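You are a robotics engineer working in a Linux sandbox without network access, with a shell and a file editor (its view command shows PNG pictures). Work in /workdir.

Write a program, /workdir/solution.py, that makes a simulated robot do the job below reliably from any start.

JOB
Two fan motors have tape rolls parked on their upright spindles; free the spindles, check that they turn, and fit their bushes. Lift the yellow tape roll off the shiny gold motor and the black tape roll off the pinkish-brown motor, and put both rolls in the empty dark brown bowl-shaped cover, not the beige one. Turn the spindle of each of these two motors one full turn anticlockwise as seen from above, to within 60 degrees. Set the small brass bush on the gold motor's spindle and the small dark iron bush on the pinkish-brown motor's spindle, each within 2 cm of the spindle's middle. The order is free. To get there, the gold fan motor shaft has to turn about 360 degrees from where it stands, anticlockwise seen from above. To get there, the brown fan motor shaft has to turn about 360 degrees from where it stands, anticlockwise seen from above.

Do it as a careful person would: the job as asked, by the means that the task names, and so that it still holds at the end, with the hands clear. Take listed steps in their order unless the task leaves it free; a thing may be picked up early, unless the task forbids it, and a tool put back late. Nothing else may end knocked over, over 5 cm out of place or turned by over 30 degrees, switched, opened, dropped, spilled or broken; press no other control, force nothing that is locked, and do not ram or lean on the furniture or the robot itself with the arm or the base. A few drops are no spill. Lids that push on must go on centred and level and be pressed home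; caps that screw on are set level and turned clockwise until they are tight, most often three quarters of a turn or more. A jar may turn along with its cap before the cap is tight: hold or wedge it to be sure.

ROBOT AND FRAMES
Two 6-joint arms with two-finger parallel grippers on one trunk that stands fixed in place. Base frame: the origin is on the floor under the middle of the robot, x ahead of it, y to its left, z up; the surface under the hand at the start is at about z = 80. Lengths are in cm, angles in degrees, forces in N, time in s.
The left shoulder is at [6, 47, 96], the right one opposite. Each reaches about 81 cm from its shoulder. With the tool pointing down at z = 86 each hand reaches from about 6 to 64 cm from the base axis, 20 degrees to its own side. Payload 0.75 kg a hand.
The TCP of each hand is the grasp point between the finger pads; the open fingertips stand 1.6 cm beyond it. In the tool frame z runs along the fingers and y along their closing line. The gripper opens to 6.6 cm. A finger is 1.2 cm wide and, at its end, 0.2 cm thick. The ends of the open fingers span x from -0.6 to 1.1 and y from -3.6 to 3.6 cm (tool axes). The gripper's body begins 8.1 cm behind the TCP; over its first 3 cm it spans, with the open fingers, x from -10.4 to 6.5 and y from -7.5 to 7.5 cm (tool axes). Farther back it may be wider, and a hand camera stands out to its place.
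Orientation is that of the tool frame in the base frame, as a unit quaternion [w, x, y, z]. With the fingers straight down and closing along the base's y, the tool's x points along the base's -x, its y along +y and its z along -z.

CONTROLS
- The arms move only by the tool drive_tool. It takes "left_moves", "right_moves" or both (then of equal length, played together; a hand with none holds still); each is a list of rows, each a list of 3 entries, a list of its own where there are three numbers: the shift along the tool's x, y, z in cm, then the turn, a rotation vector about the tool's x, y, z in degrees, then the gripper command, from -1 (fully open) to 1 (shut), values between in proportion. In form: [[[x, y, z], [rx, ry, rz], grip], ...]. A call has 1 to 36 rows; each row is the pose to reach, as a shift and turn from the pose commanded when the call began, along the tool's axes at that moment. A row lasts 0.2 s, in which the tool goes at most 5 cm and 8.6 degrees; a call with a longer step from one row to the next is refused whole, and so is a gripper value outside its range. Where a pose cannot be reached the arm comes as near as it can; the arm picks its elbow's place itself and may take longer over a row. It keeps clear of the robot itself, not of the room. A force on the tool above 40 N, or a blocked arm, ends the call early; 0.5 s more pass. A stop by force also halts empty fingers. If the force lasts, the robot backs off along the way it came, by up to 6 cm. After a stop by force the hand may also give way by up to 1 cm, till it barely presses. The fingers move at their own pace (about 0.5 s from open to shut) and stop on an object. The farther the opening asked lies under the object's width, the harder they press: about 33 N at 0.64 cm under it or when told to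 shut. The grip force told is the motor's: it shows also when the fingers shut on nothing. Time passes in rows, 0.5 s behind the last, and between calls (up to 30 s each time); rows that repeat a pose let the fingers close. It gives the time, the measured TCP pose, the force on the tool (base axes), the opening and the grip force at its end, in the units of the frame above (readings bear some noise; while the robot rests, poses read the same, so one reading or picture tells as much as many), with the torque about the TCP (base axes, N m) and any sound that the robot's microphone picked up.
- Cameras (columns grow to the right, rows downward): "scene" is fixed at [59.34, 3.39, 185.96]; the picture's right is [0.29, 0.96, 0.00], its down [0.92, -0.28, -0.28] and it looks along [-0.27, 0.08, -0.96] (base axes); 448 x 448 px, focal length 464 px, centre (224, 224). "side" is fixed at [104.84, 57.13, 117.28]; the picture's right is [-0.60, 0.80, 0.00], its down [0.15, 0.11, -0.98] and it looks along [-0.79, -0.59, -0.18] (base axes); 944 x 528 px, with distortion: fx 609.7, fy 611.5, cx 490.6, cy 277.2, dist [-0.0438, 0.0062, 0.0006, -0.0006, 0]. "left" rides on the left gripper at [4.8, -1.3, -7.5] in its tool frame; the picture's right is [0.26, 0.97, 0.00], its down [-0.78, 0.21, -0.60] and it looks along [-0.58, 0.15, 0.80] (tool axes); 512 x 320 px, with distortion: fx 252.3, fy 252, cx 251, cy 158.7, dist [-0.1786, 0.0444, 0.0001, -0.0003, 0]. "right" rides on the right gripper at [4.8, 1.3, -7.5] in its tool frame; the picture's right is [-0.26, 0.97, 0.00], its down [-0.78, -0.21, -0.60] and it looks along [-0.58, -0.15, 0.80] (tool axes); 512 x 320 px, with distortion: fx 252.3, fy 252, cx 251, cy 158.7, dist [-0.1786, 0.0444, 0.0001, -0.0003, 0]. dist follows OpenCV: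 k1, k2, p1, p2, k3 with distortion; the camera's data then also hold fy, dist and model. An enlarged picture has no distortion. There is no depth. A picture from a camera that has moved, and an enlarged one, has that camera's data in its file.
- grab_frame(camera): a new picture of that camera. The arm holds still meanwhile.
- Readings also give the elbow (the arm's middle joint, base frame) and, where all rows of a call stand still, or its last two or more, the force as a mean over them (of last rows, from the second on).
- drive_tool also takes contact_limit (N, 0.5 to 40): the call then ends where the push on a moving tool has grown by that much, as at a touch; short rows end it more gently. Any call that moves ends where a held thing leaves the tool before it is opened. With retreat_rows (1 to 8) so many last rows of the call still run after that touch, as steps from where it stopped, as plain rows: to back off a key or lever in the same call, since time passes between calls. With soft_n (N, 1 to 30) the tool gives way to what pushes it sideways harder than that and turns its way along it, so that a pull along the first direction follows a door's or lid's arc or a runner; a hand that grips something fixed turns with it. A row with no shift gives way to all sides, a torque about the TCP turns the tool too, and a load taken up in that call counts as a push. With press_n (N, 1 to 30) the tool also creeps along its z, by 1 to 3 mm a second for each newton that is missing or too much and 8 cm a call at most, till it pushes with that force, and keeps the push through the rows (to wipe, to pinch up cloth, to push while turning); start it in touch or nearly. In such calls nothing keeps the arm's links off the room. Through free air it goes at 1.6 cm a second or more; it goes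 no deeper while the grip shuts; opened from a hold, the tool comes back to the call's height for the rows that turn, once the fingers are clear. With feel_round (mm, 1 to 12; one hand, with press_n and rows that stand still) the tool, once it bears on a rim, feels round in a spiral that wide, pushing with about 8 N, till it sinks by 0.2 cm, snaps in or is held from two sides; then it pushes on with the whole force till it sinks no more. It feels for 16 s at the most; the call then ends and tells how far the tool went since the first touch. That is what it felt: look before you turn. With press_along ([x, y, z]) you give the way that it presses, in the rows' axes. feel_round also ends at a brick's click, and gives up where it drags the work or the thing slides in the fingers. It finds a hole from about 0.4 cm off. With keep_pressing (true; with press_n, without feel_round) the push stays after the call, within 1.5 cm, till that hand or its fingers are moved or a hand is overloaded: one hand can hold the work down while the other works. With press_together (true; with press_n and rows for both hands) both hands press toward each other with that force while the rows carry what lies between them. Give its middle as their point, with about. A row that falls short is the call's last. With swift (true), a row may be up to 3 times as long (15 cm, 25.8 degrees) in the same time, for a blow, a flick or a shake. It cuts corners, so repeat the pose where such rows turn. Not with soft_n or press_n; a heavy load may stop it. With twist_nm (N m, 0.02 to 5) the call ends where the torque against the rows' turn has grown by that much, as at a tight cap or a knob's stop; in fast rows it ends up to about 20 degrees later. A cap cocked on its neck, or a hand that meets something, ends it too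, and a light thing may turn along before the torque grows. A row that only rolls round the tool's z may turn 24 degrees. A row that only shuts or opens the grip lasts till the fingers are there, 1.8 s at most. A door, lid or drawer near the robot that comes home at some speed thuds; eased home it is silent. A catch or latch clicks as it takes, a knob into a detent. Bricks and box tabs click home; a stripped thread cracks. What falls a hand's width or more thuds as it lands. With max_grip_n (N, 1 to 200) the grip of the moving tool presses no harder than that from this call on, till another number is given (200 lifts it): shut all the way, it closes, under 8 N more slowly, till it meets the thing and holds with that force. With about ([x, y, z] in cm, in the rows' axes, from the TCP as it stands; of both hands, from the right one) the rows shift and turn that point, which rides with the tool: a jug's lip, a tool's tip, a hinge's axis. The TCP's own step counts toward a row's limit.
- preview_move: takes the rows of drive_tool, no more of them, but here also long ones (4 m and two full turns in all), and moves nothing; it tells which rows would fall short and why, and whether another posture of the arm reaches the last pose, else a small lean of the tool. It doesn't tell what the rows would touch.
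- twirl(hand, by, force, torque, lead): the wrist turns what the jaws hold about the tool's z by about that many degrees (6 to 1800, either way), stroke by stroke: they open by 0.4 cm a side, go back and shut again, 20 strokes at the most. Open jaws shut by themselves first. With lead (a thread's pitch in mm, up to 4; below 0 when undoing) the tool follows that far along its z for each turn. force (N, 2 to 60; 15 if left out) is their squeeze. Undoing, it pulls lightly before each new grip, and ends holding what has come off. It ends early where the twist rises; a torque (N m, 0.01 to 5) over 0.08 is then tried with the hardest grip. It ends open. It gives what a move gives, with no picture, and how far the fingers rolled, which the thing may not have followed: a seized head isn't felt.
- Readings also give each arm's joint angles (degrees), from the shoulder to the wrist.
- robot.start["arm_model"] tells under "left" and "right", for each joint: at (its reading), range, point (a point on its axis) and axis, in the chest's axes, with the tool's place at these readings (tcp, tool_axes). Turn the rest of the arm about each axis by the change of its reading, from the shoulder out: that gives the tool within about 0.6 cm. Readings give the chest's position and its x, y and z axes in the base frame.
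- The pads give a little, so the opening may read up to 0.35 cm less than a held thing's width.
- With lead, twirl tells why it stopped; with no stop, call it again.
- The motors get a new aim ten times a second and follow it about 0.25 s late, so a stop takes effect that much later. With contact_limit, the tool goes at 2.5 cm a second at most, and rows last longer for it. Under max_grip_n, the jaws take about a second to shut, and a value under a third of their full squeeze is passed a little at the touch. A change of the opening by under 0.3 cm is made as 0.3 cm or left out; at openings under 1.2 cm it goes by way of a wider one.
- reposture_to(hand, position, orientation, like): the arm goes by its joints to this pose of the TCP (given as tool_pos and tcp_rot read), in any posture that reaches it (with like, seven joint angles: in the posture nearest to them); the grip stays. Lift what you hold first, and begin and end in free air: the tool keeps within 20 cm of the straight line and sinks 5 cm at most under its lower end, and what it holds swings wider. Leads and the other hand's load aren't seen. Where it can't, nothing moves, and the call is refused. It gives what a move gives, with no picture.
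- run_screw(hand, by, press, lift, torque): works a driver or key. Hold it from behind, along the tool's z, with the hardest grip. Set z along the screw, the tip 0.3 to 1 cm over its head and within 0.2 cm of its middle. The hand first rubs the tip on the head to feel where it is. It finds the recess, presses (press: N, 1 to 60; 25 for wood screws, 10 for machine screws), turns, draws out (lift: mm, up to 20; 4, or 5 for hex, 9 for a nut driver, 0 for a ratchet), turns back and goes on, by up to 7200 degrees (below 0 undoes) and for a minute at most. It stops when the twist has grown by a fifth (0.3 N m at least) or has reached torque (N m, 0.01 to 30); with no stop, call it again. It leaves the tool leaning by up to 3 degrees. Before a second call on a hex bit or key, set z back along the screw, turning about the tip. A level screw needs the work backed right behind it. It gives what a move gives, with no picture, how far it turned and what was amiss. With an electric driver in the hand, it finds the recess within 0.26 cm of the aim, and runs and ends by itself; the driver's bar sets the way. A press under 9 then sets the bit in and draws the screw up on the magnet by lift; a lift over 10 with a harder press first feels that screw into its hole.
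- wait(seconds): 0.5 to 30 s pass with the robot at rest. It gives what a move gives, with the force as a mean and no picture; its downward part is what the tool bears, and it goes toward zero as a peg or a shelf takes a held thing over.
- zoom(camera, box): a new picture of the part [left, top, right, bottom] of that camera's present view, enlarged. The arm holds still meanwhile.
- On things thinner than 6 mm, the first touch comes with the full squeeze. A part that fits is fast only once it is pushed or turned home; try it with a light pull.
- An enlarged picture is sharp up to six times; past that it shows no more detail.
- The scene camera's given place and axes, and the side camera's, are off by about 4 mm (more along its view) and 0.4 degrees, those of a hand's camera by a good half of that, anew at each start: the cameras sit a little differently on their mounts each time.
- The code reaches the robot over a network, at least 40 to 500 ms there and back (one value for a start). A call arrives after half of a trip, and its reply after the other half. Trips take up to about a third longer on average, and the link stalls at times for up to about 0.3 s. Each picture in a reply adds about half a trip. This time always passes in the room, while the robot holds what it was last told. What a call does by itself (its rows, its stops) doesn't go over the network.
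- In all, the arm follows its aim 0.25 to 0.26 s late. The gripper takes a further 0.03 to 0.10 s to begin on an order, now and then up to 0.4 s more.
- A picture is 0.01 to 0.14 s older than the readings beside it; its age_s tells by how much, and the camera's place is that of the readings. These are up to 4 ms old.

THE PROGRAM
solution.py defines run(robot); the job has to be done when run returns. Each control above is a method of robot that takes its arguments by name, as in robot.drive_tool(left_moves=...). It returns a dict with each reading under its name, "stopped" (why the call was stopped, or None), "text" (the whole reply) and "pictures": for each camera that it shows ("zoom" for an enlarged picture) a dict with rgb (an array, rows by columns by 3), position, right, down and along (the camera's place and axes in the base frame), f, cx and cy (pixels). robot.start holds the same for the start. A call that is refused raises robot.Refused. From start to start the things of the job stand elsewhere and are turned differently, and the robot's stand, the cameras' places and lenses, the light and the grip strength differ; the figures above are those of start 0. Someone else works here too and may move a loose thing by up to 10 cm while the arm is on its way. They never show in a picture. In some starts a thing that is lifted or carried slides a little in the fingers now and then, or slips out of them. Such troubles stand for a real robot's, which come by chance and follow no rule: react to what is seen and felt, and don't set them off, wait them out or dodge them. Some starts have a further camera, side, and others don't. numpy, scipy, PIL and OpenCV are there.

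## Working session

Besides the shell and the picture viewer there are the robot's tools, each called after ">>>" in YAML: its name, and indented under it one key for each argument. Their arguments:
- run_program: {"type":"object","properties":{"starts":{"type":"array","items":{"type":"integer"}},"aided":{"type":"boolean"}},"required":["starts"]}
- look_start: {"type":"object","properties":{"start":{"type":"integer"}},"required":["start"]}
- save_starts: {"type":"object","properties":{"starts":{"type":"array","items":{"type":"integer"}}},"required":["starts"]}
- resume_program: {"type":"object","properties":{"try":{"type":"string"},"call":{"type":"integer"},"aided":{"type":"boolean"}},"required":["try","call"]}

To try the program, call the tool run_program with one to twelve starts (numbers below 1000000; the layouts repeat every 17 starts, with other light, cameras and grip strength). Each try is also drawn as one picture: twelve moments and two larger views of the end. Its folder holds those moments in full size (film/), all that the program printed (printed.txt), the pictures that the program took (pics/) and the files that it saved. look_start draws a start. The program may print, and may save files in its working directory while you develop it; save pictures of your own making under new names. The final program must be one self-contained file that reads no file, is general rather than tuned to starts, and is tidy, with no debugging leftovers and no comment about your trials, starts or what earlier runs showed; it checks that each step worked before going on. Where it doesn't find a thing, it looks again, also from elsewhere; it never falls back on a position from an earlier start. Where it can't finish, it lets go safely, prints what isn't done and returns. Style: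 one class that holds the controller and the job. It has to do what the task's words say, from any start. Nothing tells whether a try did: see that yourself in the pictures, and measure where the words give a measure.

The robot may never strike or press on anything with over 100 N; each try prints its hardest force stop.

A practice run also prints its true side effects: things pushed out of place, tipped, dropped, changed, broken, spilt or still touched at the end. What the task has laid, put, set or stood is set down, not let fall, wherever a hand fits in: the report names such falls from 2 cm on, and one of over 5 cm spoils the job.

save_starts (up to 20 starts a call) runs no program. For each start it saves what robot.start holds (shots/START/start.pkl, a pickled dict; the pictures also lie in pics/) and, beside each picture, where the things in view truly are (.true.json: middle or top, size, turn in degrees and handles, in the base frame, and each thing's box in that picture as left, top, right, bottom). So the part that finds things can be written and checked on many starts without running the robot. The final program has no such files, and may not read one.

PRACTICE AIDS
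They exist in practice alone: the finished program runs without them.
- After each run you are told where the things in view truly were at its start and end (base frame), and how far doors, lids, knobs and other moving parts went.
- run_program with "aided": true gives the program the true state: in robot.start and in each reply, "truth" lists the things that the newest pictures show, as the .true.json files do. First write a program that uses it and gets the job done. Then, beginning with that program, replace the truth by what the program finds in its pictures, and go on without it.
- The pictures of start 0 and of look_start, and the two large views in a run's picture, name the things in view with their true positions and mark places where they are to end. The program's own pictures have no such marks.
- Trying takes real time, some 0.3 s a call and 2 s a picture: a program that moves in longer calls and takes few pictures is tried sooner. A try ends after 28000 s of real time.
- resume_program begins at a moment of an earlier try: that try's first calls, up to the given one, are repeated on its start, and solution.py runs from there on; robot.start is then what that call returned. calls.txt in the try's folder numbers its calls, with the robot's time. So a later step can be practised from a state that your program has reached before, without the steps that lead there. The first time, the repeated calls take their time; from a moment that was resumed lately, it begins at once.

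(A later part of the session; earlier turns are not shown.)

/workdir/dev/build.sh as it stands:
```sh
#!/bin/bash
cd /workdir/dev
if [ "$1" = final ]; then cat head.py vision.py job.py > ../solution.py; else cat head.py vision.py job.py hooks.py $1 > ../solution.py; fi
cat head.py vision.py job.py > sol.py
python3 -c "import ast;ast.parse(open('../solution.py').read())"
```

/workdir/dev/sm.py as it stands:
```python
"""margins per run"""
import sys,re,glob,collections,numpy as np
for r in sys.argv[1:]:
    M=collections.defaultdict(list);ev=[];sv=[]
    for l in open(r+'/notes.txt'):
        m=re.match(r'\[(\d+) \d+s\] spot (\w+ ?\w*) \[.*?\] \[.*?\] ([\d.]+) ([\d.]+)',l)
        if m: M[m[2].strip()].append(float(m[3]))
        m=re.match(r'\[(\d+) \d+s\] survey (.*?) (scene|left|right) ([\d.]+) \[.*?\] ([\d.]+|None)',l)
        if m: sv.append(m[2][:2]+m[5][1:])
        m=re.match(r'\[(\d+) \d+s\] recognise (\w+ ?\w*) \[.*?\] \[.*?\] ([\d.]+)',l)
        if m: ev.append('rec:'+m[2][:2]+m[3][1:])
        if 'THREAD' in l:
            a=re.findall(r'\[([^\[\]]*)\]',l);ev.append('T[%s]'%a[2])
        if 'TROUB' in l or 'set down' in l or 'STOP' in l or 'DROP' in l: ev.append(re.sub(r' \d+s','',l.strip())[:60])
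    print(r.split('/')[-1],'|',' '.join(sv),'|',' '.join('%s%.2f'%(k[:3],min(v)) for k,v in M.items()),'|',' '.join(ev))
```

>>> run_program:
  starts: [29,34,35,36,37,38,39,40]
  aided: true

```text
start 29: the program ran to its end; ended at 413 s after 241 calls; force stops 0; side effects: none; picture: runs/024_start29/film.png
truly, at the start (base frame, cm): yellow tape roll middle [53.5, 35.2, 87.3], turned -90.0 degrees; cover top [37.6, 14.8, 80.4], turned -94.0 degrees; insulating tape roll middle [48.0, -7.0, 89.3], turned -90.0 degrees; gold fan motor shaft middle [53.5, 35.2, 87.9], turned to 0.0 degrees (shut 0.0, open 360.0); brown fan motor shaft middle [48.0, -7.0, 89.5], turned to 0.0 degrees (shut 0.0, open 360.0); brass shaft bush middle [27.2, 20.3, 80.7], turned -15.0 degrees; gold fan motor middle [53.5, 35.2, 83.3], turned -70.0 degrees; iron shaft bush middle [22.1, 9.9, 80.7], turned -1.0 degrees; brown fan motor middle [48.0, -7.0, 84.2], turned -90.0 degrees; scorched motor cover middle [37.6, 14.8, 82.2], turned -94.0 degrees; yellow screwdriver middle [33.5, 32.3, 81.2], turned 85.0 degrees; teal nose pliers middle [35.0, 41.5, 80.8], turned -5.0 degrees; teal nose pliers handle middle [33.3, 43.8, 81.6], turned to 1.0 degrees (shut 0.0, open 34.0); red nose pliers middle [35.5, 44.5, 80.5], turned -15.0 degrees; red nose pliers handle middle [34.6, 46.9, 80.5], turned to 2.0 degrees (shut 0.0, open 34.0); threading wire middle [59.3, 22.9, 80.5], turned -90.0 degrees
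truly, at the end (base frame, cm): yellow tape roll middle [35.8, 12.3, 82.0], turned 178.0 degrees; cover top [37.6, 14.7, 80.4], turned -94.0 degrees; insulating tape roll middle [38.7, 16.4, 82.3], turned -67.0 degrees; gold fan motor shaft middle [53.5, 35.2, 87.9], turned to 373.2 degrees (shut 0.0, open 360.0); brown fan motor shaft middle [47.9, -7.1, 89.5], turned to 382.8 degrees (shut 0.0, open 360.0); brass shaft bush middle [53.5, 35.2, 87.1], turned 8.0 degrees; gold fan motor middle [53.5, 35.2, 83.3], turned -70.0 degrees; iron shaft bush middle [48.0, -7.0, 89.1], turned -115.0 degrees; brown fan motor middle [47.9, -7.1, 84.2], turned -90.0 degrees; bottle cap middle [34.7, 69.7, 109.3], turned -30.0 degrees; water bottle middle [34.7, 69.7, 94.9], turned -30.0 degrees; pink combination pliers middle [32.8, 55.6, 80.7], turned -19.0 degrees; pink combination pliers handle middle [31.7, 58.9, 80.7], turned to 5.0 degrees (shut 0.0, open 34.0); teal nose pliers handle middle [33.3, 43.8, 81.6], turned to 1.0 degrees (shut 0.0, open 34.0); slate fan motor shaft middle [51.8, 55.5, 92.0], turned to 0.0 degrees (shut 0.0, open 360.0); red nose pliers handle middle [34.6, 46.9, 80.5], turned to 2.0 degrees (shut 0.0, open 34.0)
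truly, parts that move: gold fan motor shaft turns from 0 (shut) to 360 (open) degrees: 0 at the start, 0 to 373.2 on the way, 373.2 at the end; brown fan motor shaft turns from 0 (shut) to 360 (open) degrees: 0 at the start, -0.1 to 382.8 on the way, 382.8 at the end; teal nose pliers handle turns from 0 (shut) to 34 (open) degrees: 1 at the start, 1 to 1 on the way, 1 at the end; red nose pliers handle turns from 0 (shut) to 34 (open) degrees: 2 at the start, 2 to 2 on the way, 2 at the end; pink combination pliers handle turns from 0 (shut) to 34 (open) degrees: 5 at the start, 5 to 5 on the way, 5 at the end; slate fan motor shaft turns from 0 (shut) to 360 (open) degrees: 0 at the start, 0 to 0 on the way, 0 at the end; tool drawer slides from 0 (shut) to 300 (open) mm: 0 at the start, 0 to 0 on the way, 0 at the end; capacitor drawer slides from 0 (shut) to 300 (open) mm: 0 at the start, 0 to 0 on the way, 0 at the end

start 34: the program ran to its end; ended at 390 s after 249 calls; force stops 0; side effects: none; picture: runs/024_start34/film.png
truly, at the start (base frame, cm): yellow tape roll middle [53.5, 30.2, 87.3], turned -90.0 degrees; cover top [37.0, 9.0, 80.4], turned -90.0 degrees; insulating tape roll middle [48.0, -12.0, 89.3], turned -90.0 degrees; gold fan motor shaft middle [53.5, 30.2, 87.9], turned to 0.0 degrees (shut 0.0, open 360.0); brown fan motor shaft middle [48.0, -12.0, 89.5], turned to 0.0 degrees (shut 0.0, open 360.0); brass shaft bush middle [25.5, 13.5, 80.7], turned 94.0 degrees; gold fan motor middle [53.5, 30.2, 83.3], turned -70.0 degrees; iron shaft bush middle [33.3, -10.1, 80.7], turned 64.0 degrees; brown fan motor middle [48.0, -12.0, 84.2], turned -90.0 degrees; yellow screwdriver middle [33.5, 27.3, 81.2],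 turned 85.0 degrees; scorched motor cover middle [37.0, 9.0, 82.2], turned -90.0 degrees; teal nose pliers middle [35.0, 36.5, 80.8], turned -5.0 degrees; teal nose pliers handle middle [33.3, 38.8, 81.6], turned to 1.0 degrees (shut 0.0, open 34.0); red nose pliers middle [35.5, 39.5, 80.5], turned -15.0 degrees; red nose pliers handle middle [34.6, 41.9, 80.5], turned to 2.0 degrees (shut 0.0, open 34.0); slate fan motor shaft middle [51.8, 50.5, 92.0], turned to 0.0 degrees (shut 0.0, open 360.0)
truly, at the end (base frame, cm): yellow tape roll middle [35.2, 6.6, 82.2], turned 169.0 degrees; cover top [37.0, 9.1, 80.4], turned -90.0 degrees; insulating tape roll middle [37.8, 11.1, 82.4], turned -69.0 degrees; gold fan motor shaft middle [53.5, 30.2, 87.9], turned to 367.6 degrees (shut 0.0, open 360.0); brown fan motor shaft middle [47.9, -12.0, 89.5], turned to 352.6 degrees (shut 0.0, open 360.0); brass shaft bush middle [53.4, 30.2, 87.1], turned 134.0 degrees; gold fan motor middle [53.5, 30.2, 83.3], turned -70.0 degrees; iron shaft bush middle [47.9, -12.0, 89.1], turned 65.0 degrees; brown fan motor middle [47.9, -12.0, 84.2], turned -90.0 degrees; water bottle middle [34.7, 64.7, 94.9], turned -30.0 degrees; pink combination pliers middle [32.8, 50.6, 80.7], turned -19.0 degrees; pink combination pliers handle middle [31.7, 53.9, 80.7], turned to 5.0 degrees (shut 0.0, open 34.0); slate fan motor shaft middle [51.8, 50.5, 92.0], turned to 0.0 degrees (shut 0.0, open 360.0); teal nose pliers handle middle [33.3, 38.8, 81.6], turned to 1.0 degrees (shut 0.0, open 34.0); red nose pliers handle middle [34.6, 41.9, 80.5], turned to 2.0 degrees (shut 0.0, open 34.0); red nose pliers middle [35.5, 39.5, 80.5], turned -15.0 degrees
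truly, parts that move: gold fan motor shaft turns from 0 (shut) to 360 (open) degrees: 0 at the start, 0 to 367.6 on the way, 367.6 at the end; brown fan motor shaft turns from 0 (shut) to 360 (open) degrees: 0 at the start, 0 to 370.3 on the way, 352.6 at the end; teal nose pliers handle turns from 0 (shut) to 34 (open) degrees: 1 at the start, 1 to 1 on the way, 1 at the end; red nose pliers handle turns from 0 (shut) to 34 (open) degrees: 2 at the start, 2 to 2 on the way, 2 at the end; slate fan motor shaft turns from 0 (shut) to 360 (open) degrees: 0 at the start, 0 to 0 on the way, 0 at the end; pink combination pliers handle turns from 0 (shut) to 34 (open) degrees: 5 at the start, 5 to 5 on the way, 5 at the end; tool drawer slides from 0 (shut) to 300 (open) mm: 0 at the start, 0 to 0 on the way, 0 at the end; capacitor drawer slides from 0 (shut) to 300 (open) mm: 0 at the start, 0 to 0 on the way, 0 at the end

start 35: the program ran to its end; ended at 281 s after 223 calls; force stops 0; side effects: none; picture: runs/024_start35/film.png
truly, at the start (base frame, cm): yellow tape roll middle [58.5, 30.2, 87.3], turned -90.0 degrees; cover top [33.3, 4.5, 80.4], turned 1.0 degrees; insulating tape roll middle [53.0, -12.0, 89.3], turned -90.0 degrees; gold fan motor shaft middle [58.5, 30.2, 87.9], turned to 0.0 degrees (shut 0.0, open 360.0); brown fan motor shaft middle [53.0, -12.0, 89.5], turned to 0.0 degrees (shut 0.0, open 360.0); brass shaft bush middle [29.5, 16.3, 80.7], turned -49.0 degrees; gold fan motor middle [58.5, 30.2, 83.3], turned -70.0 degrees; iron shaft bush middle [29.4, -11.1, 80.7], turned 176.0 degrees; brown fan motor middle [53.0, -12.0, 84.2], turned -90.0 degrees; bottle cap middle [39.7, 64.7, 109.3], turned -30.0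 degrees; water bottle middle [39.7, 64.7, 94.9], turned -30.0 degrees; scorched motor cover middle [33.3, 4.5, 82.2], turned 1.0 degrees; worn ball bearing middle [36.0, 73.5, 80.5], turned 0.0 degrees; worn ball bearing middle [35.0, 80.5, 80.5], turned 30.0 degrees; worn ball bearing middle [40.0, 76.5, 80.5], turned -60.0 degrees; pink combination pliers handle middle [36.7, 53.9, 80.7], turned to 5.0 degrees (shut 0.0, open 34.0)
truly, at the end (base frame, cm): yellow tape roll middle [32.1, 1.9, 82.0], turned 170.0 degrees; cover top [33.3, 4.5, 80.4], turned 1.0 degrees; insulating tape roll middle [34.4, 6.3, 82.3], turned -67.0 degrees; gold fan motor shaft middle [58.4, 30.2, 87.9], turned to 385.1 degrees (shut 0.0, open 360.0); brown fan motor shaft middle [53.0, -12.1, 89.5], turned to 366.8 degrees (shut 0.0, open 360.0); brass shaft bush middle [58.4, 30.2, 87.1], turned -17.0 degrees; gold fan motor middle [58.4, 30.2, 83.3], turned -70.0 degrees; iron shaft bush middle [53.0, -12.1, 89.1], turned 150.0 degrees; brown fan motor middle [53.0, -12.1, 84.2], turned -90.0 degrees; bottle cap middle [39.7, 64.7, 109.3], turned -30.0 degrees; water bottle middle [39.7, 64.7, 94.9], turned -30.0 degrees; pink combination pliers middle [37.8, 50.6, 80.7], turned -19.0 degrees; pink combination pliers handle middle [36.7, 53.9, 80.7], turned to 5.0 degrees (shut 0.0, open 34.0); teal nose pliers handle middle [38.3, 38.8, 81.6], turned to 1.0 degrees (shut 0.0, open 34.0); red nose pliers handle middle [39.6, 41.9, 80.5], turned to 2.0 degrees (shut 0.0, open 34.0); red nose pliers middle [40.5, 39.5, 80.5], turned -15.0 degrees
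truly, parts that move: gold fan motor shaft turns from 0 (shut) to 360 (open) degrees: 0 at the start, 0 to 385.1 on the way, 385.1 at the end; brown fan motor shaft turns from 0 (shut) to 360 (open) degrees: 0 at the start, 0 to 366.8 on the way, 366.8 at the end; pink combination pliers handle turns from 0 (shut) to 34 (open) degrees: 5 at the start, 5 to 5 on the way, 5 at the end; teal nose pliers handle turns from 0 (shut) to 34 (open) degrees: 1 at the start, 1 to 1 on the way, 1 at the end; red nose pliers handle turns from 0 (shut) to 34 (open) degrees: 2 at the start, 2 to 2 on the way, 2 at the end; slate fan motor shaft turns from 0 (shut) to 360 (open) degrees: 0 at the start, 0 to 0 on the way, 0 at the end; capacitor drawer slides from 0 (shut) to 300 (open) mm: 0 at the start, 0 to 0 on the way, 0 at the end; tool drawer slides from 0 (shut) to 300 (open) mm: 0 at the start, 0 to 0 on the way, 0 at the end

start 36: the program ran to its end; ended at 346 s after 264 calls; force stops 0; side effects: none; picture: runs/024_start36/film.png
truly, at the start (base frame, cm): yellow tape roll middle [53.5, 30.2, 87.3], turned -90.0 degrees; cover top [34.3, 7.2, 80.4], turned -10.0 degrees; insulating tape roll middle [48.0, -12.0, 89.3], turned -90.0 degrees; gold fan motor shaft middle [53.5, 30.2, 87.9], turned to 0.0 degrees (shut 0.0, open 360.0); brown fan motor shaft middle [48.0, -12.0, 89.5], turned to 0.0 degrees (shut 0.0, open 360.0); brass shaft bush middle [34.9, 19.2, 80.7], turned 8.0 degrees; gold fan motor middle [53.5, 30.2, 83.3], turned -70.0 degrees; iron shaft bush middle [22.9, -7.4, 80.7], turned -179.0 degrees; brown fan motor middle [48.0, -12.0, 84.2], turned -90.0 degrees; yellow screwdriver middle [33.5, 27.3, 81.2], turned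 85.0 degrees; scorched motor cover middle [34.3, 7.2, 82.2], turned -10.0 degrees; teal nose pliers middle [35.0, 36.5, 80.8], turned -5.0 degrees; teal nose pliers handle middle [33.3, 38.8, 81.6], turned to 1.0 degrees (shut 0.0, open 34.0); red nose pliers middle [35.5, 39.5, 80.5], turned -15.0 degrees; red nose pliers handle middle [34.6, 41.9, 80.5], turned to 2.0 degrees (shut 0.0, open 34.0); slate fan motor shaft middle [51.8, 50.5, 92.0], turned to 0.0 degrees (shut 0.0, open 360.0)
truly, at the end (base frame, cm): yellow tape roll middle [32.8, 4.8, 82.0], turned 168.0 degrees; cover top [34.3, 7.2, 80.4], turned -11.0 degrees; insulating tape roll middle [35.1, 9.2, 82.4], turned -68.0 degrees; gold fan motor shaft middle [53.5, 30.2, 87.9], turned to 369.6 degrees (shut 0.0, open 360.0); brown fan motor shaft middle [48.0, -12.0, 89.5], turned to 377.3 degrees (shut 0.0, open 360.0); brass shaft bush middle [53.5, 30.3, 87.1], turned 47.0 degrees; gold fan motor middle [53.5, 30.2, 83.3], turned -70.0 degrees; iron shaft bush middle [48.0, -12.0, 89.1], turned 159.0 degrees; brown fan motor middle [48.0, -12.0, 84.2], turned -90.0 degrees; bottle cap middle [34.7, 64.7, 109.3], turned -30.0 degrees; water bottle middle [34.7, 64.7, 94.9], turned -30.0 degrees; pink combination pliers middle [32.8, 50.6, 80.7], turned -19.0 degrees; pink combination pliers handle middle [31.7, 53.9, 80.7], turned to 5.0 degrees (shut 0.0, open 34.0); slate fan motor shaft middle [51.8, 50.5, 92.0], turned to 0.0 degrees (shut 0.0, open 360.0); teal nose pliers handle middle [33.3, 38.8, 81.6], turned to 1.0 degrees (shut 0.0, open 34.0); red nose pliers handle middle [34.6, 41.9, 80.5], turned to 2.0 degrees (shut 0.0, open 34.0)
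truly, parts that move: gold fan motor shaft turns from 0 (shut) to 360 (open) degrees: 0 at the start, 0 to 369.6 on the way, 369.6 at the end; brown fan motor shaft turns from 0 (shut) to 360 (open) degrees: 0 at the start, 0 to 377.3 on the way, 377.3 at the end; teal nose pliers handle turns from 0 (shut) to 34 (open) degrees: 1 at the start, 1 to 1 on the way, 1 at the end; red nose pliers handle turns from 0 (shut) to 34 (open) degrees: 2 at the start, 2 to 2 on the way, 2 at the end; slate fan motor shaft turns from 0 (shut) to 360 (open) degrees: 0 at the start, 0 to 0 on the way, 0 at the end; pink combination pliers handle turns from 0 (shut) to 34 (open) degrees: 5 at the start, 5 to 5 on the way, 5 at the end; tool drawer slides from 0 (shut) to 300 (open) mm: 0 at the start, 0 to 0 on the way, 0 at the end
Trouble: the iron bush is not where it was looked for.

start 37: the program ran to its end; ended at 313 s after 223 calls; force stops 0; side effects: none; picture: runs/024_start37/film.png
truly, at the start (base frame, cm): yellow tape roll middle [53.5, 30.2, 87.3], turned -90.0 degrees; cover top [30.8, 6.0, 80.4], turned 5.0 degrees; insulating tape roll middle [48.0, -12.0, 89.3], turned -90.0 degrees; gold fan motor shaft middle [53.5, 30.2, 87.9], turned to 0.0 degrees (shut 0.0, open 360.0); brown fan motor shaft middle [48.0, -12.0, 89.5], turned to 0.0 degrees (shut 0.0, open 360.0); brass shaft bush middle [36.4, 17.2, 80.7], turned 91.0 degrees; gold fan motor middle [53.5, 30.2, 83.3], turned -70.0 degrees; iron shaft bush middle [22.8, -13.5, 80.7], turned 2.0 degrees; brown fan motor middle [48.0, -12.0, 84.2], turned -90.0 degrees; yellow screwdriver middle [33.5, 27.3, 81.2], turned 85.0 degrees; scorched motor cover middle [30.8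, 6.0, 82.2], turned 5.0 degrees; teal nose pliers middle [35.0, 36.5, 80.8], turned -5.0 degrees; teal nose pliers handle middle [33.3, 38.8, 81.6], turned to 1.0 degrees (shut 0.0, open 34.0); red nose pliers middle [35.5, 39.5, 80.5], turned -15.0 degrees; red nose pliers handle middle [34.6, 41.9, 80.5], turned to 2.0 degrees (shut 0.0, open 34.0); slate fan motor shaft middle [51.8, 50.5, 92.0], turned to 0.0 degrees (shut 0.0, open 360.0)
truly, at the end (base frame, cm): yellow tape roll middle [29.7, 3.2, 82.0], turned 172.0 degrees; cover top [30.8, 6.0, 80.4], turned 5.0 degrees; insulating tape roll middle [31.3, 8.1, 82.3], turned -64.0 degrees; gold fan motor shaft middle [53.6, 30.2, 87.9], turned to 366.3 degrees (shut 0.0, open 360.0); brown fan motor shaft middle [48.0, -12.0, 89.5], turned to 372.3 degrees (shut 0.0, open 360.0); brass shaft bush middle [53.6, 30.2, 87.1], turned 143.0 degrees; gold fan motor middle [53.6, 30.2, 83.3], turned -70.0 degrees; iron shaft bush middle [48.0, -12.0, 89.1], turned 22.0 degrees; brown fan motor middle [48.0, -12.0, 84.2], turned -90.0 degrees; bottle cap middle [34.7, 64.7, 109.3], turned -30.0 degrees; water bottle middle [34.7, 64.7, 94.9], turned -30.0 degrees; pink combination pliers middle [32.8, 50.6, 80.7], turned -19.0 degrees; pink combination pliers handle middle [31.7, 53.9, 80.7], turned to 5.0 degrees (shut 0.0, open 34.0); slate fan motor shaft middle [51.8, 50.5, 92.0], turned to 0.0 degrees (shut 0.0, open 360.0); teal nose pliers handle middle [33.3, 38.8, 81.6], turned to 1.0 degrees (shut 0.0, open 34.0); red nose pliers handle middle [34.6, 41.9, 80.5], turned to 2.0 degrees (shut 0.0, open 34.0)
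truly, parts that move: gold fan motor shaft turns from 0 (shut) to 360 (open) degrees: 0 at the start, 0 to 370 on the way, 366.3 at the end; brown fan motor shaft turns from 0 (shut) to 360 (open) degrees: 0 at the start, 0 to 372.3 on the way, 372.3 at the end; teal nose pliers handle turns from 0 (shut) to 34 (open) degrees: 1 at the start, 1 to 1 on the way, 1 at the end; red nose pliers handle turns from 0 (shut) to 34 (open) degrees: 2 at the start, 2 to 2 on the way, 2 at the end; slate fan motor shaft turns from 0 (shut) to 360 (open) degrees: 0 at the start, 0 to 0 on the way, 0 at the end; pink combination pliers handle turns from 0 (shut) to 34 (open) degrees: 5 at the start, 5 to 5 on the way, 5 at the end; tool drawer slides from 0 (shut) to 300 (open) mm: 0 at the start, 0 to 0 on the way, 0 at the end

start 38: the program ran to its end; ended at 310 s after 233 calls; force stops 0; side effects: none; picture: runs/024_start38/film.png
truly, at the start (base frame, cm): yellow tape roll middle [53.5, 30.2, 87.3], turned -90.0 degrees; cover top [37.0, 9.0, 80.4], turned -90.0 degrees; insulating tape roll middle [48.0, -12.0, 89.3], turned -90.0 degrees; gold fan motor shaft middle [53.5, 30.2, 87.9], turned to 0.0 degrees (shut 0.0, open 360.0); brown fan motor shaft middle [48.0, -12.0, 89.5], turned to 0.0 degrees (shut 0.0, open 360.0); brass shaft bush middle [23.2, 9.7, 80.7], turned -156.0 degrees; gold fan motor middle [53.5, 30.2, 83.3], turned -70.0 degrees; iron shaft bush middle [29.1, -1.9, 80.7], turned -67.0 degrees; brown fan motor middle [48.0, -12.0, 84.2], turned -90.0 degrees; bottle cap middle [34.7, 64.7, 109.3], turned -30.0 degrees; water bottle middle [34.7, 64.7, 94.9], turned -30.0 degrees; worn ball bearing middle [31.0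, 73.5, 80.5], turned 0.0 degrees; worn ball bearing middle [30.0, 80.5, 80.5], turned 30.0 degrees; worn ball bearing middle [35.0, 76.5, 80.5], turned -60.0 degrees; scorched motor cover middle [37.0, 9.0, 82.2], turned -90.0 degrees; pink combination pliers handle middle [31.7, 53.9, 80.7], turned to 5.0 degrees (shut 0.0, open 34.0)
truly, at the end (base frame, cm): yellow tape roll middle [35.8, 6.3, 82.0], turned 178.0 degrees; cover top [37.0, 9.0, 80.4], turned -90.0 degrees; insulating tape roll middle [37.9, 10.9, 82.3], turned -67.0 degrees; gold fan motor shaft middle [53.5, 30.2, 87.9], turned to 371.3 degrees (shut 0.0, open 360.0); brown fan motor shaft middle [48.0, -12.0, 89.5], turned to 352.0 degrees (shut 0.0, open 360.0); brass shaft bush middle [53.5, 30.2, 87.1], turned -153.0 degrees; gold fan motor middle [53.5, 30.2, 83.3], turned -70.0 degrees; iron shaft bush middle [48.0, -12.1, 89.1], turned -92.0 degrees; brown fan motor middle [48.0, -12.0, 84.2], turned -90.0 degrees; bottle cap middle [34.7, 64.7, 109.3], turned -30.0 degrees; water bottle middle [34.7, 64.7, 94.9], turned -30.0 degrees; pink combination pliers middle [32.8, 50.6, 80.7], turned -19.0 degrees; pink combination pliers handle middle [31.7, 53.9, 80.7], turned to 5.0 degrees (shut 0.0, open 34.0); slate fan motor shaft middle [51.8, 50.5, 92.0], turned to 0.0 degrees (shut 0.0, open 360.0); teal nose pliers handle middle [33.3, 38.8, 81.6], turned to 1.0 degrees (shut 0.0, open 34.0); red nose pliers handle middle [34.6, 41.9, 80.5], turned to 2.0 degrees (shut 0.0, open 34.0)
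truly, parts that move: gold fan motor shaft turns from 0 (shut) to 360 (open) degrees: 0 at the start, 0 to 371.6 on the way, 371.3 at the end; brown fan motor shaft turns from 0 (shut) to 360 (open) degrees: 0 at the start, 0 to 369.1 on the way, 352 at the end; pink combination pliers handle turns from 0 (shut) to 34 (open) degrees: 5 at the start, 5 to 5 on the way, 5 at the end; slate fan motor shaft turns from 0 (shut) to 360 (open) degrees: 0 at the start, 0 to 0 on the way, 0 at the end; teal nose pliers handle turns from 0 (shut) to 34 (open) degrees: 1 at the start, 1 to 1 on the way, 1 at the end; red nose pliers handle turns from 0 (shut) to 34 (open) degrees: 2 at the start, 2 to 2 on the way, 2 at the end; tool drawer slides from 0 (shut) to 300 (open) mm: 0 at the start, 0 to 0 on the way, 0 at the end; capacitor drawer slides from 0 (shut) to 300 (open) mm: 0 at the start, 0 to 0 on the way, 0 at the end

start 39: the program ran to its end; ended at 302 s after 250 calls; force stops 0; side effects: none; picture: runs/024_start39/film.png
truly, at the start (base frame, cm): yellow tape roll middle [53.5, 30.2, 87.3], turned -90.0 degrees; cover top [37.0, 9.0, 80.4], turned -90.0 degrees; insulating tape roll middle [48.0, -12.0, 89.3], turned -90.0 degrees; gold fan motor shaft middle [53.5, 30.2, 87.9], turned to 0.0 degrees (shut 0.0, open 360.0); brown fan motor shaft middle [48.0, -12.0, 89.5], turned to 0.0 degrees (shut 0.0, open 360.0); brass shaft bush middle [24.5, 15.5, 80.7], turned 130.0 degrees; gold fan motor middle [53.5, 30.2, 83.3], turned -70.0 degrees; iron shaft bush middle [28.0, -11.7, 80.7], turned -66.0 degrees; brown fan motor middle [48.0, -12.0, 84.2], turned -90.0 degrees; scorched motor cover middle [37.0, 9.0, 82.2], turned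 -90.0 degrees; yellow screwdriver middle [33.5, 27.3, 81.2], turned 85.0 degrees; teal nose pliers middle [35.0, 36.5, 80.8], turned -5.0 degrees; teal nose pliers handle middle [33.3, 38.8, 81.6], turned to 1.0 degrees (shut 0.0, open 34.0); red nose pliers middle [35.5, 39.5, 80.5], turned -15.0 degrees; red nose pliers handle middle [34.6, 41.9, 80.5], turned to 2.0 degrees (shut 0.0, open 34.0); threading wire middle [59.3, 17.9, 80.5], turned -90.0 degrees
truly, at the end (base frame, cm): yellow tape roll middle [35.5, 6.5, 82.0], turned 176.0 degrees; cover top [37.0, 9.0, 80.4], turned -90.0 degrees; insulating tape roll middle [38.4, 10.9, 82.4], turned -69.0 degrees; gold fan motor shaft middle [53.6, 30.2, 87.9], turned to 364.2 degrees (shut 0.0, open 360.0); brown fan motor shaft middle [48.0, -12.0, 89.5], turned to 366.5 degrees (shut 0.0, open 360.0); brass shaft bush middle [53.6, 30.2, 87.1], turned 169.0 degrees; gold fan motor middle [53.6, 30.2, 83.3], turned -70.0 degrees; iron shaft bush middle [48.0, -12.0, 89.1], turned -78.0 degrees; brown fan motor middle [48.0, -12.0, 84.2], turned -91.0 degrees; bottle cap middle [34.7, 64.7, 109.3], turned -30.0 degrees; water bottle middle [34.7, 64.7, 94.9], turned -30.0 degrees; pink combination pliers middle [32.8, 50.6, 80.7], turned -19.0 degrees; pink combination pliers handle middle [31.7, 53.9, 80.7], turned to 5.0 degrees (shut 0.0, open 34.0); slate fan motor shaft middle [51.8, 50.5, 92.0], turned to 0.0 degrees (shut 0.0, open 360.0); teal nose pliers handle middle [33.3, 38.8, 81.6], turned to 1.0 degrees (shut 0.0, open 34.0); red nose pliers handle middle [34.6, 41.9, 80.5], turned to 2.0 degrees (shut 0.0, open 34.0)
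truly, parts that move: gold fan motor shaft turns from 0 (shut) to 360 (open) degrees: 0 at the start, 0 to 364.7 on the way, 364.2 at the end; brown fan motor shaft turns from 0 (shut) to 360 (open) degrees: 0 at the start, 0 to 366.5 on the way, 366.5 at the end; teal nose pliers handle turns from 0 (shut) to 34 (open) degrees: 1 at the start, 1 to 1 on the way, 1 at the end; red nose pliers handle turns from 0 (shut) to 34 (open) degrees: 2 at the start, 2 to 2 on the way, 2 at the end; pink combination pliers handle turns from 0 (shut) to 34 (open) degrees: 5 at the start, 5 to 5 on the way, 5 at the end; slate fan motor shaft turns from 0 (shut) to 360 (open) degrees: 0 at the start, 0 to 0 on the way, 0 at the end; tool drawer slides from 0 (shut) to 300 (open) mm: 0 at the start, 0 to 0 on the way, 0 at the end; capacitor drawer slides from 0 (shut) to 300 (open) mm: 0 at the start, 0 to 0 on the way, 0 at the end
Trouble: the iron bush is not where it was looked for.

start 40: the program ran to its end; ended at 415 s after 259 calls; force stops 0; side effects: none; picture: runs/024_start40/film.png
truly, at the start (base frame, cm): yellow tape roll middle [53.5, 30.2, 87.3], turned -90.0 degrees; cover top [37.0, 9.0, 80.4], turned -90.0 degrees; insulating tape roll middle [48.0, -12.0, 89.3], turned -90.0 degrees; gold fan motor shaft middle [53.5, 30.2, 87.9], turned to 0.0 degrees (shut 0.0, open 360.0); brown fan motor shaft middle [48.0, -12.0, 89.5], turned to 0.0 degrees (shut 0.0, open 360.0); brass shaft bush middle [22.8, 14.1, 80.7], turned -48.0 degrees; gold fan motor middle [53.5, 30.2, 83.3], turned -70.0 degrees; iron shaft bush middle [30.6, -2.2, 80.7], turned 176.0 degrees; brown fan motor middle [48.0, -12.0, 84.2], turned -90.0 degrees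; yellow screwdriver middle [33.5, 27.3, 81.2], turned 85.0 degrees; scorched motor cover middle [37.0, 9.0, 82.2], turned -90.0 degrees; teal nose pliers middle [35.0, 36.5, 80.8], turned -5.0 degrees; teal nose pliers handle middle [33.3, 38.8, 81.6], turned to 1.0 degrees (shut 0.0, open 34.0); red nose pliers middle [35.5, 39.5, 80.5], turned -15.0 degrees; red nose pliers handle middle [34.6, 41.9, 80.5], turned to 2.0 degrees (shut 0.0, open 34.0); slate fan motor shaft middle [51.8, 50.5, 92.0], turned to 0.0 degrees (shut 0.0, open 360.0)
truly, at the end (base frame, cm): yellow tape roll middle [35.6, 6.4, 82.0], turned 175.0 degrees; cover top [37.0, 9.0, 80.4], turned -90.0 degrees; insulating tape roll middle [38.2, 10.7, 82.3], turned -69.0 degrees; gold fan motor shaft middle [53.6, 30.2, 87.9], turned to 368.9 degrees (shut 0.0, open 360.0); brown fan motor shaft middle [48.0, -12.1, 89.5], turned to 365.0 degrees (shut 0.0, open 360.0); brass shaft bush middle [53.6, 30.1, 87.1], turned -38.0 degrees; gold fan motor middle [53.6, 30.2, 83.3], turned -70.0 degrees; iron shaft bush middle [48.0, -12.0, 89.1], turned 154.0 degrees; brown fan motor middle [48.0, -12.1, 84.2], turned -90.0 degrees; bottle cap middle [34.7, 64.7, 109.3], turned -30.0 degrees; water bottle middle [34.7, 64.7, 94.9], turned -30.0 degrees; pink combination pliers middle [32.8, 50.6, 80.7], turned -19.0 degrees; pink combination pliers handle middle [31.7, 53.9, 80.7], turned to 5.0 degrees (shut 0.0, open 34.0); slate fan motor shaft middle [51.8, 50.5, 92.0], turned to 0.0 degrees (shut 0.0, open 360.0); teal nose pliers handle middle [33.3, 38.8, 81.6], turned to 1.0 degrees (shut 0.0, open 34.0); red nose pliers handle middle [34.6, 41.9, 80.5], turned to 2.0 degrees (shut 0.0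, open 34.0)
truly, parts that move: gold fan motor shaft turns from 0 (shut) to 360 (open) degrees: 0 at the start, 0 to 369 on the way, 368.9 at the end; brown fan motor shaft turns from 0 (shut) to 360 (open) degrees: 0 at the start, 0 to 366.1 on the way, 365 at the end; teal nose pliers handle turns from 0 (shut) to 34 (open) degrees: 1 at the start, 1 to 1 on the way, 1 at the end; red nose pliers handle turns from 0 (shut) to 34 (open) degrees: 2 at the start, 2 to 2 on the way, 2 at the end; slate fan motor shaft turns from 0 (shut) to 360 (open) degrees: 0 at the start, 0 to 0 on the way, 0 at the end; pink combination pliers handle turns from 0 (shut) to 34 (open) degrees: 5 at the start, 5 to 5 on the way, 5 at the end; tool drawer slides from 0 (shut) to 300 (open) mm: 0 at the start, 0 to 0 on the way, 0 at the end; capacitor drawer slides from 0 (shut) to 300 (open) mm: 0 at the start, 0 to 0 on the way, 0 at the end
Trouble: the iron bush is not where it was looked for.
```

```bash
cd /workdir; python3 dev/sm.py runs/024*; grep -n "survey iron\|TROUB" runs/024_start{36,39,40}/notes.txt | cut -c1-150; grep -h "in hand" runs/02[234]*/notes.txt | awk '{print $5,$6,$7}' | tr -d '[]' | python3 -c "
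import sys,numpy as np
a=np.loadtxt(sys.stdin);print(np.percentile(a,[0,1,5,50,95,99,100],axis=0))"
```

```text
024_start29 | go.76 br.79 co.81 br.58 ir.60 | gol0.52 yel0.55 cov0.58 bra0.54 bro0.65 bla0.58 iro0.63 | rec:ye.72 T[0.01 0.03 -0.97] rec:bl.72 [201] set down iron bush 0.76 [26.70 5.00 80.00] 0.00 30 28. rec:ir.63 rec:ir.74 T[0.03 -0.02 -0.91]
024_start34 | go.80 br.75 co.76 br.66 ir.64 | gol0.57 yel0.61 cov0.61 bra0.56 bro0.66 bla0.58 iro0.61 | rec:ye.72 T[0.05 0.02 -0.99] rec:bl.70 T[0.02 -0.01 -0.88]
024_start35 | go.77 br.74 co.74 br.62 ir.66 | gol0.60 yel0.67 cov0.58 bra0.58 bro0.57 bla0.63 iro0.55 | rec:ye.74 T[0.02 -0.04 -0.89] rec:bl.63 T[0.04 -0.06 -0.68]
024_start36 | go.79 br.77 co.71 br.75 ir.65 ir.62 | gol0.56 yel0.64 cov0.59 bra0.57 bro0.65 bla0.71 iro0.62 | rec:ye.71 T[-0.01 0.02 -0.78] rec:bl.69 [218] TROUBLE the iron bush is not where it was looked for T[0.02 -0.03 -0.58]
024_start37 | go.77 br.74 co.72 br.62 ir.59 | gol0.55 yel0.63 cov0.60 bra0.56 bro0.54 bla0.65 iro0.52 | rec:ye.72 T[-0.01 0.02 -1.12] rec:bl.59 T[0.04 0.02 -0.63]
024_start38 | go.77 br.77 co.81 br.69 ir.61 | gol0.50 yel0.55 cov0.61 bra0.49 bro0.65 bla0.60 iro0.58 | rec:ye.67 T[0.04 -0.00 -1.15] rec:bl.72 T[0.05 -0.04 -1.24]
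024_start39 | go.74 br.77 co.74 br.66 ir.56 ir.13 ir.08 ir.12 ir.13 ir.11 ir.12 ir.62 | gol0.58 yel0.61 cov0.56 bra0.56 bro0.61 bla0.51 iro0.60 | rec:ye.74 T[0.00 -0.01 -1.12] rec:bl.83 [204] TROUBLE the iron bush is not where it was looked for T[0.03 -0.00 -0.90]
024_start40 | go.76 br.76 co.76 br.66 ir.61 ir.60 | gol0.63 yel0.69 cov0.67 bra0.59 bro0.60 bla0.58 iro0.57 | rec:ye.77 T[-0.01 -0.03 -1.08] rec:bl.66 [213] TROUBLE the iron bush is not where it was looked for T[0.02 -0.01 -1.11]
runs/024_start36/notes.txt:5:[19 8s] survey iron bush scene 0.69 [23.00 -7.70 80.00] 0.65 [85.90 75.90 63.01] 86.00
runs/024_start36/notes.txt:94:[218 293s] TROUBLE the iron bush is not where it was looked for
runs/024_start36/notes.txt:95:[226 301s] survey iron bush scene 0.62 [28.80 -12.60 80.00] 0.62 [84.09 74.53 61.20] 86.00
runs/024_start39/notes.txt:5:[19 8s] survey iron bush scene 0.66 [27.80 -11.60 80.00] 0.56 [103 91.03 76.04] 97.00
runs/024_start39/notes.txt:6:[20 8s] survey iron bush scene 0.40 [20.10 12.09 80.00] 0.13 [94.67 83.02 69.77] 97.00
runs/024_start39/notes.txt:7:[21 8s] survey iron bush scene 0.36 [32.45 11.04 80.00] 0.08 [163 124 104] 97.00
runs/024_start39/notes.txt:8:[22 8s] survey iron bush scene 0.35 [36.30 9.70 80.00] 0.12 [72.84 60.52 57.27] 97.00
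runs/024_start39/notes.txt:9:[23 8s] survey iron bush scene 0.31 [46.15 49.78 80.00] 0.13 [93.64 94.26 99.67] 97.00
runs/024_start39/notes.txt:10:[24 8s] survey iron bush scene 0.30 [20.52 46.81 80.00] 0.11 [45.20 36.94 29.88] 97.00
runs/024_start39/notes.txt:11:[25 8s] survey iron bush scene 0.30 [20.20 5.65 80.00] 0.12 [28.15 18.75 21.28] 97.00
runs/024_start39/notes.txt:96:[204 255s] TROUBLE the iron bush is not where it was looked for
runs/024_start39/notes.txt:97:[212 261s] survey iron bush scene 0.64 [23.20 -14.60 80.00] 0.62 [98.09 86.59 71.97] 97.00
runs/024_start40/notes.txt:5:[19 9s] survey iron bush scene 0.73 [31.20 -2.20 80.00] 0.61 [105 94.57 78.12] 95.00
runs/024_start40/notes.txt:98:[213 349s] TROUBLE the iron bush is not where it was looked for
runs/024_start40/notes.txt:99:[221 358s] survey iron bush scene 0.78 [33.70 -6.70 80.00] 0.60 [95.72 86.17 72.95] 95.00
[[-0.29   -0.09    1.63  ]
 [-0.24   -0.04    1.74  ]
 [ 0.0025 -0.0275  1.79  ]
 [ 0.33    0.      1.88  ]
 [ 0.7725  0.02    2.105 ]
 [ 0.92    0.0375  2.25  ]
 [ 0.95    0.11    2.3   ]]
```

```bash
cd /workdir/dev; cp job.py job_v6.py; ./build.sh final; cp ../solution.py good_v6.py; ./build.sh x5.py
```

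```text
(no output)
```

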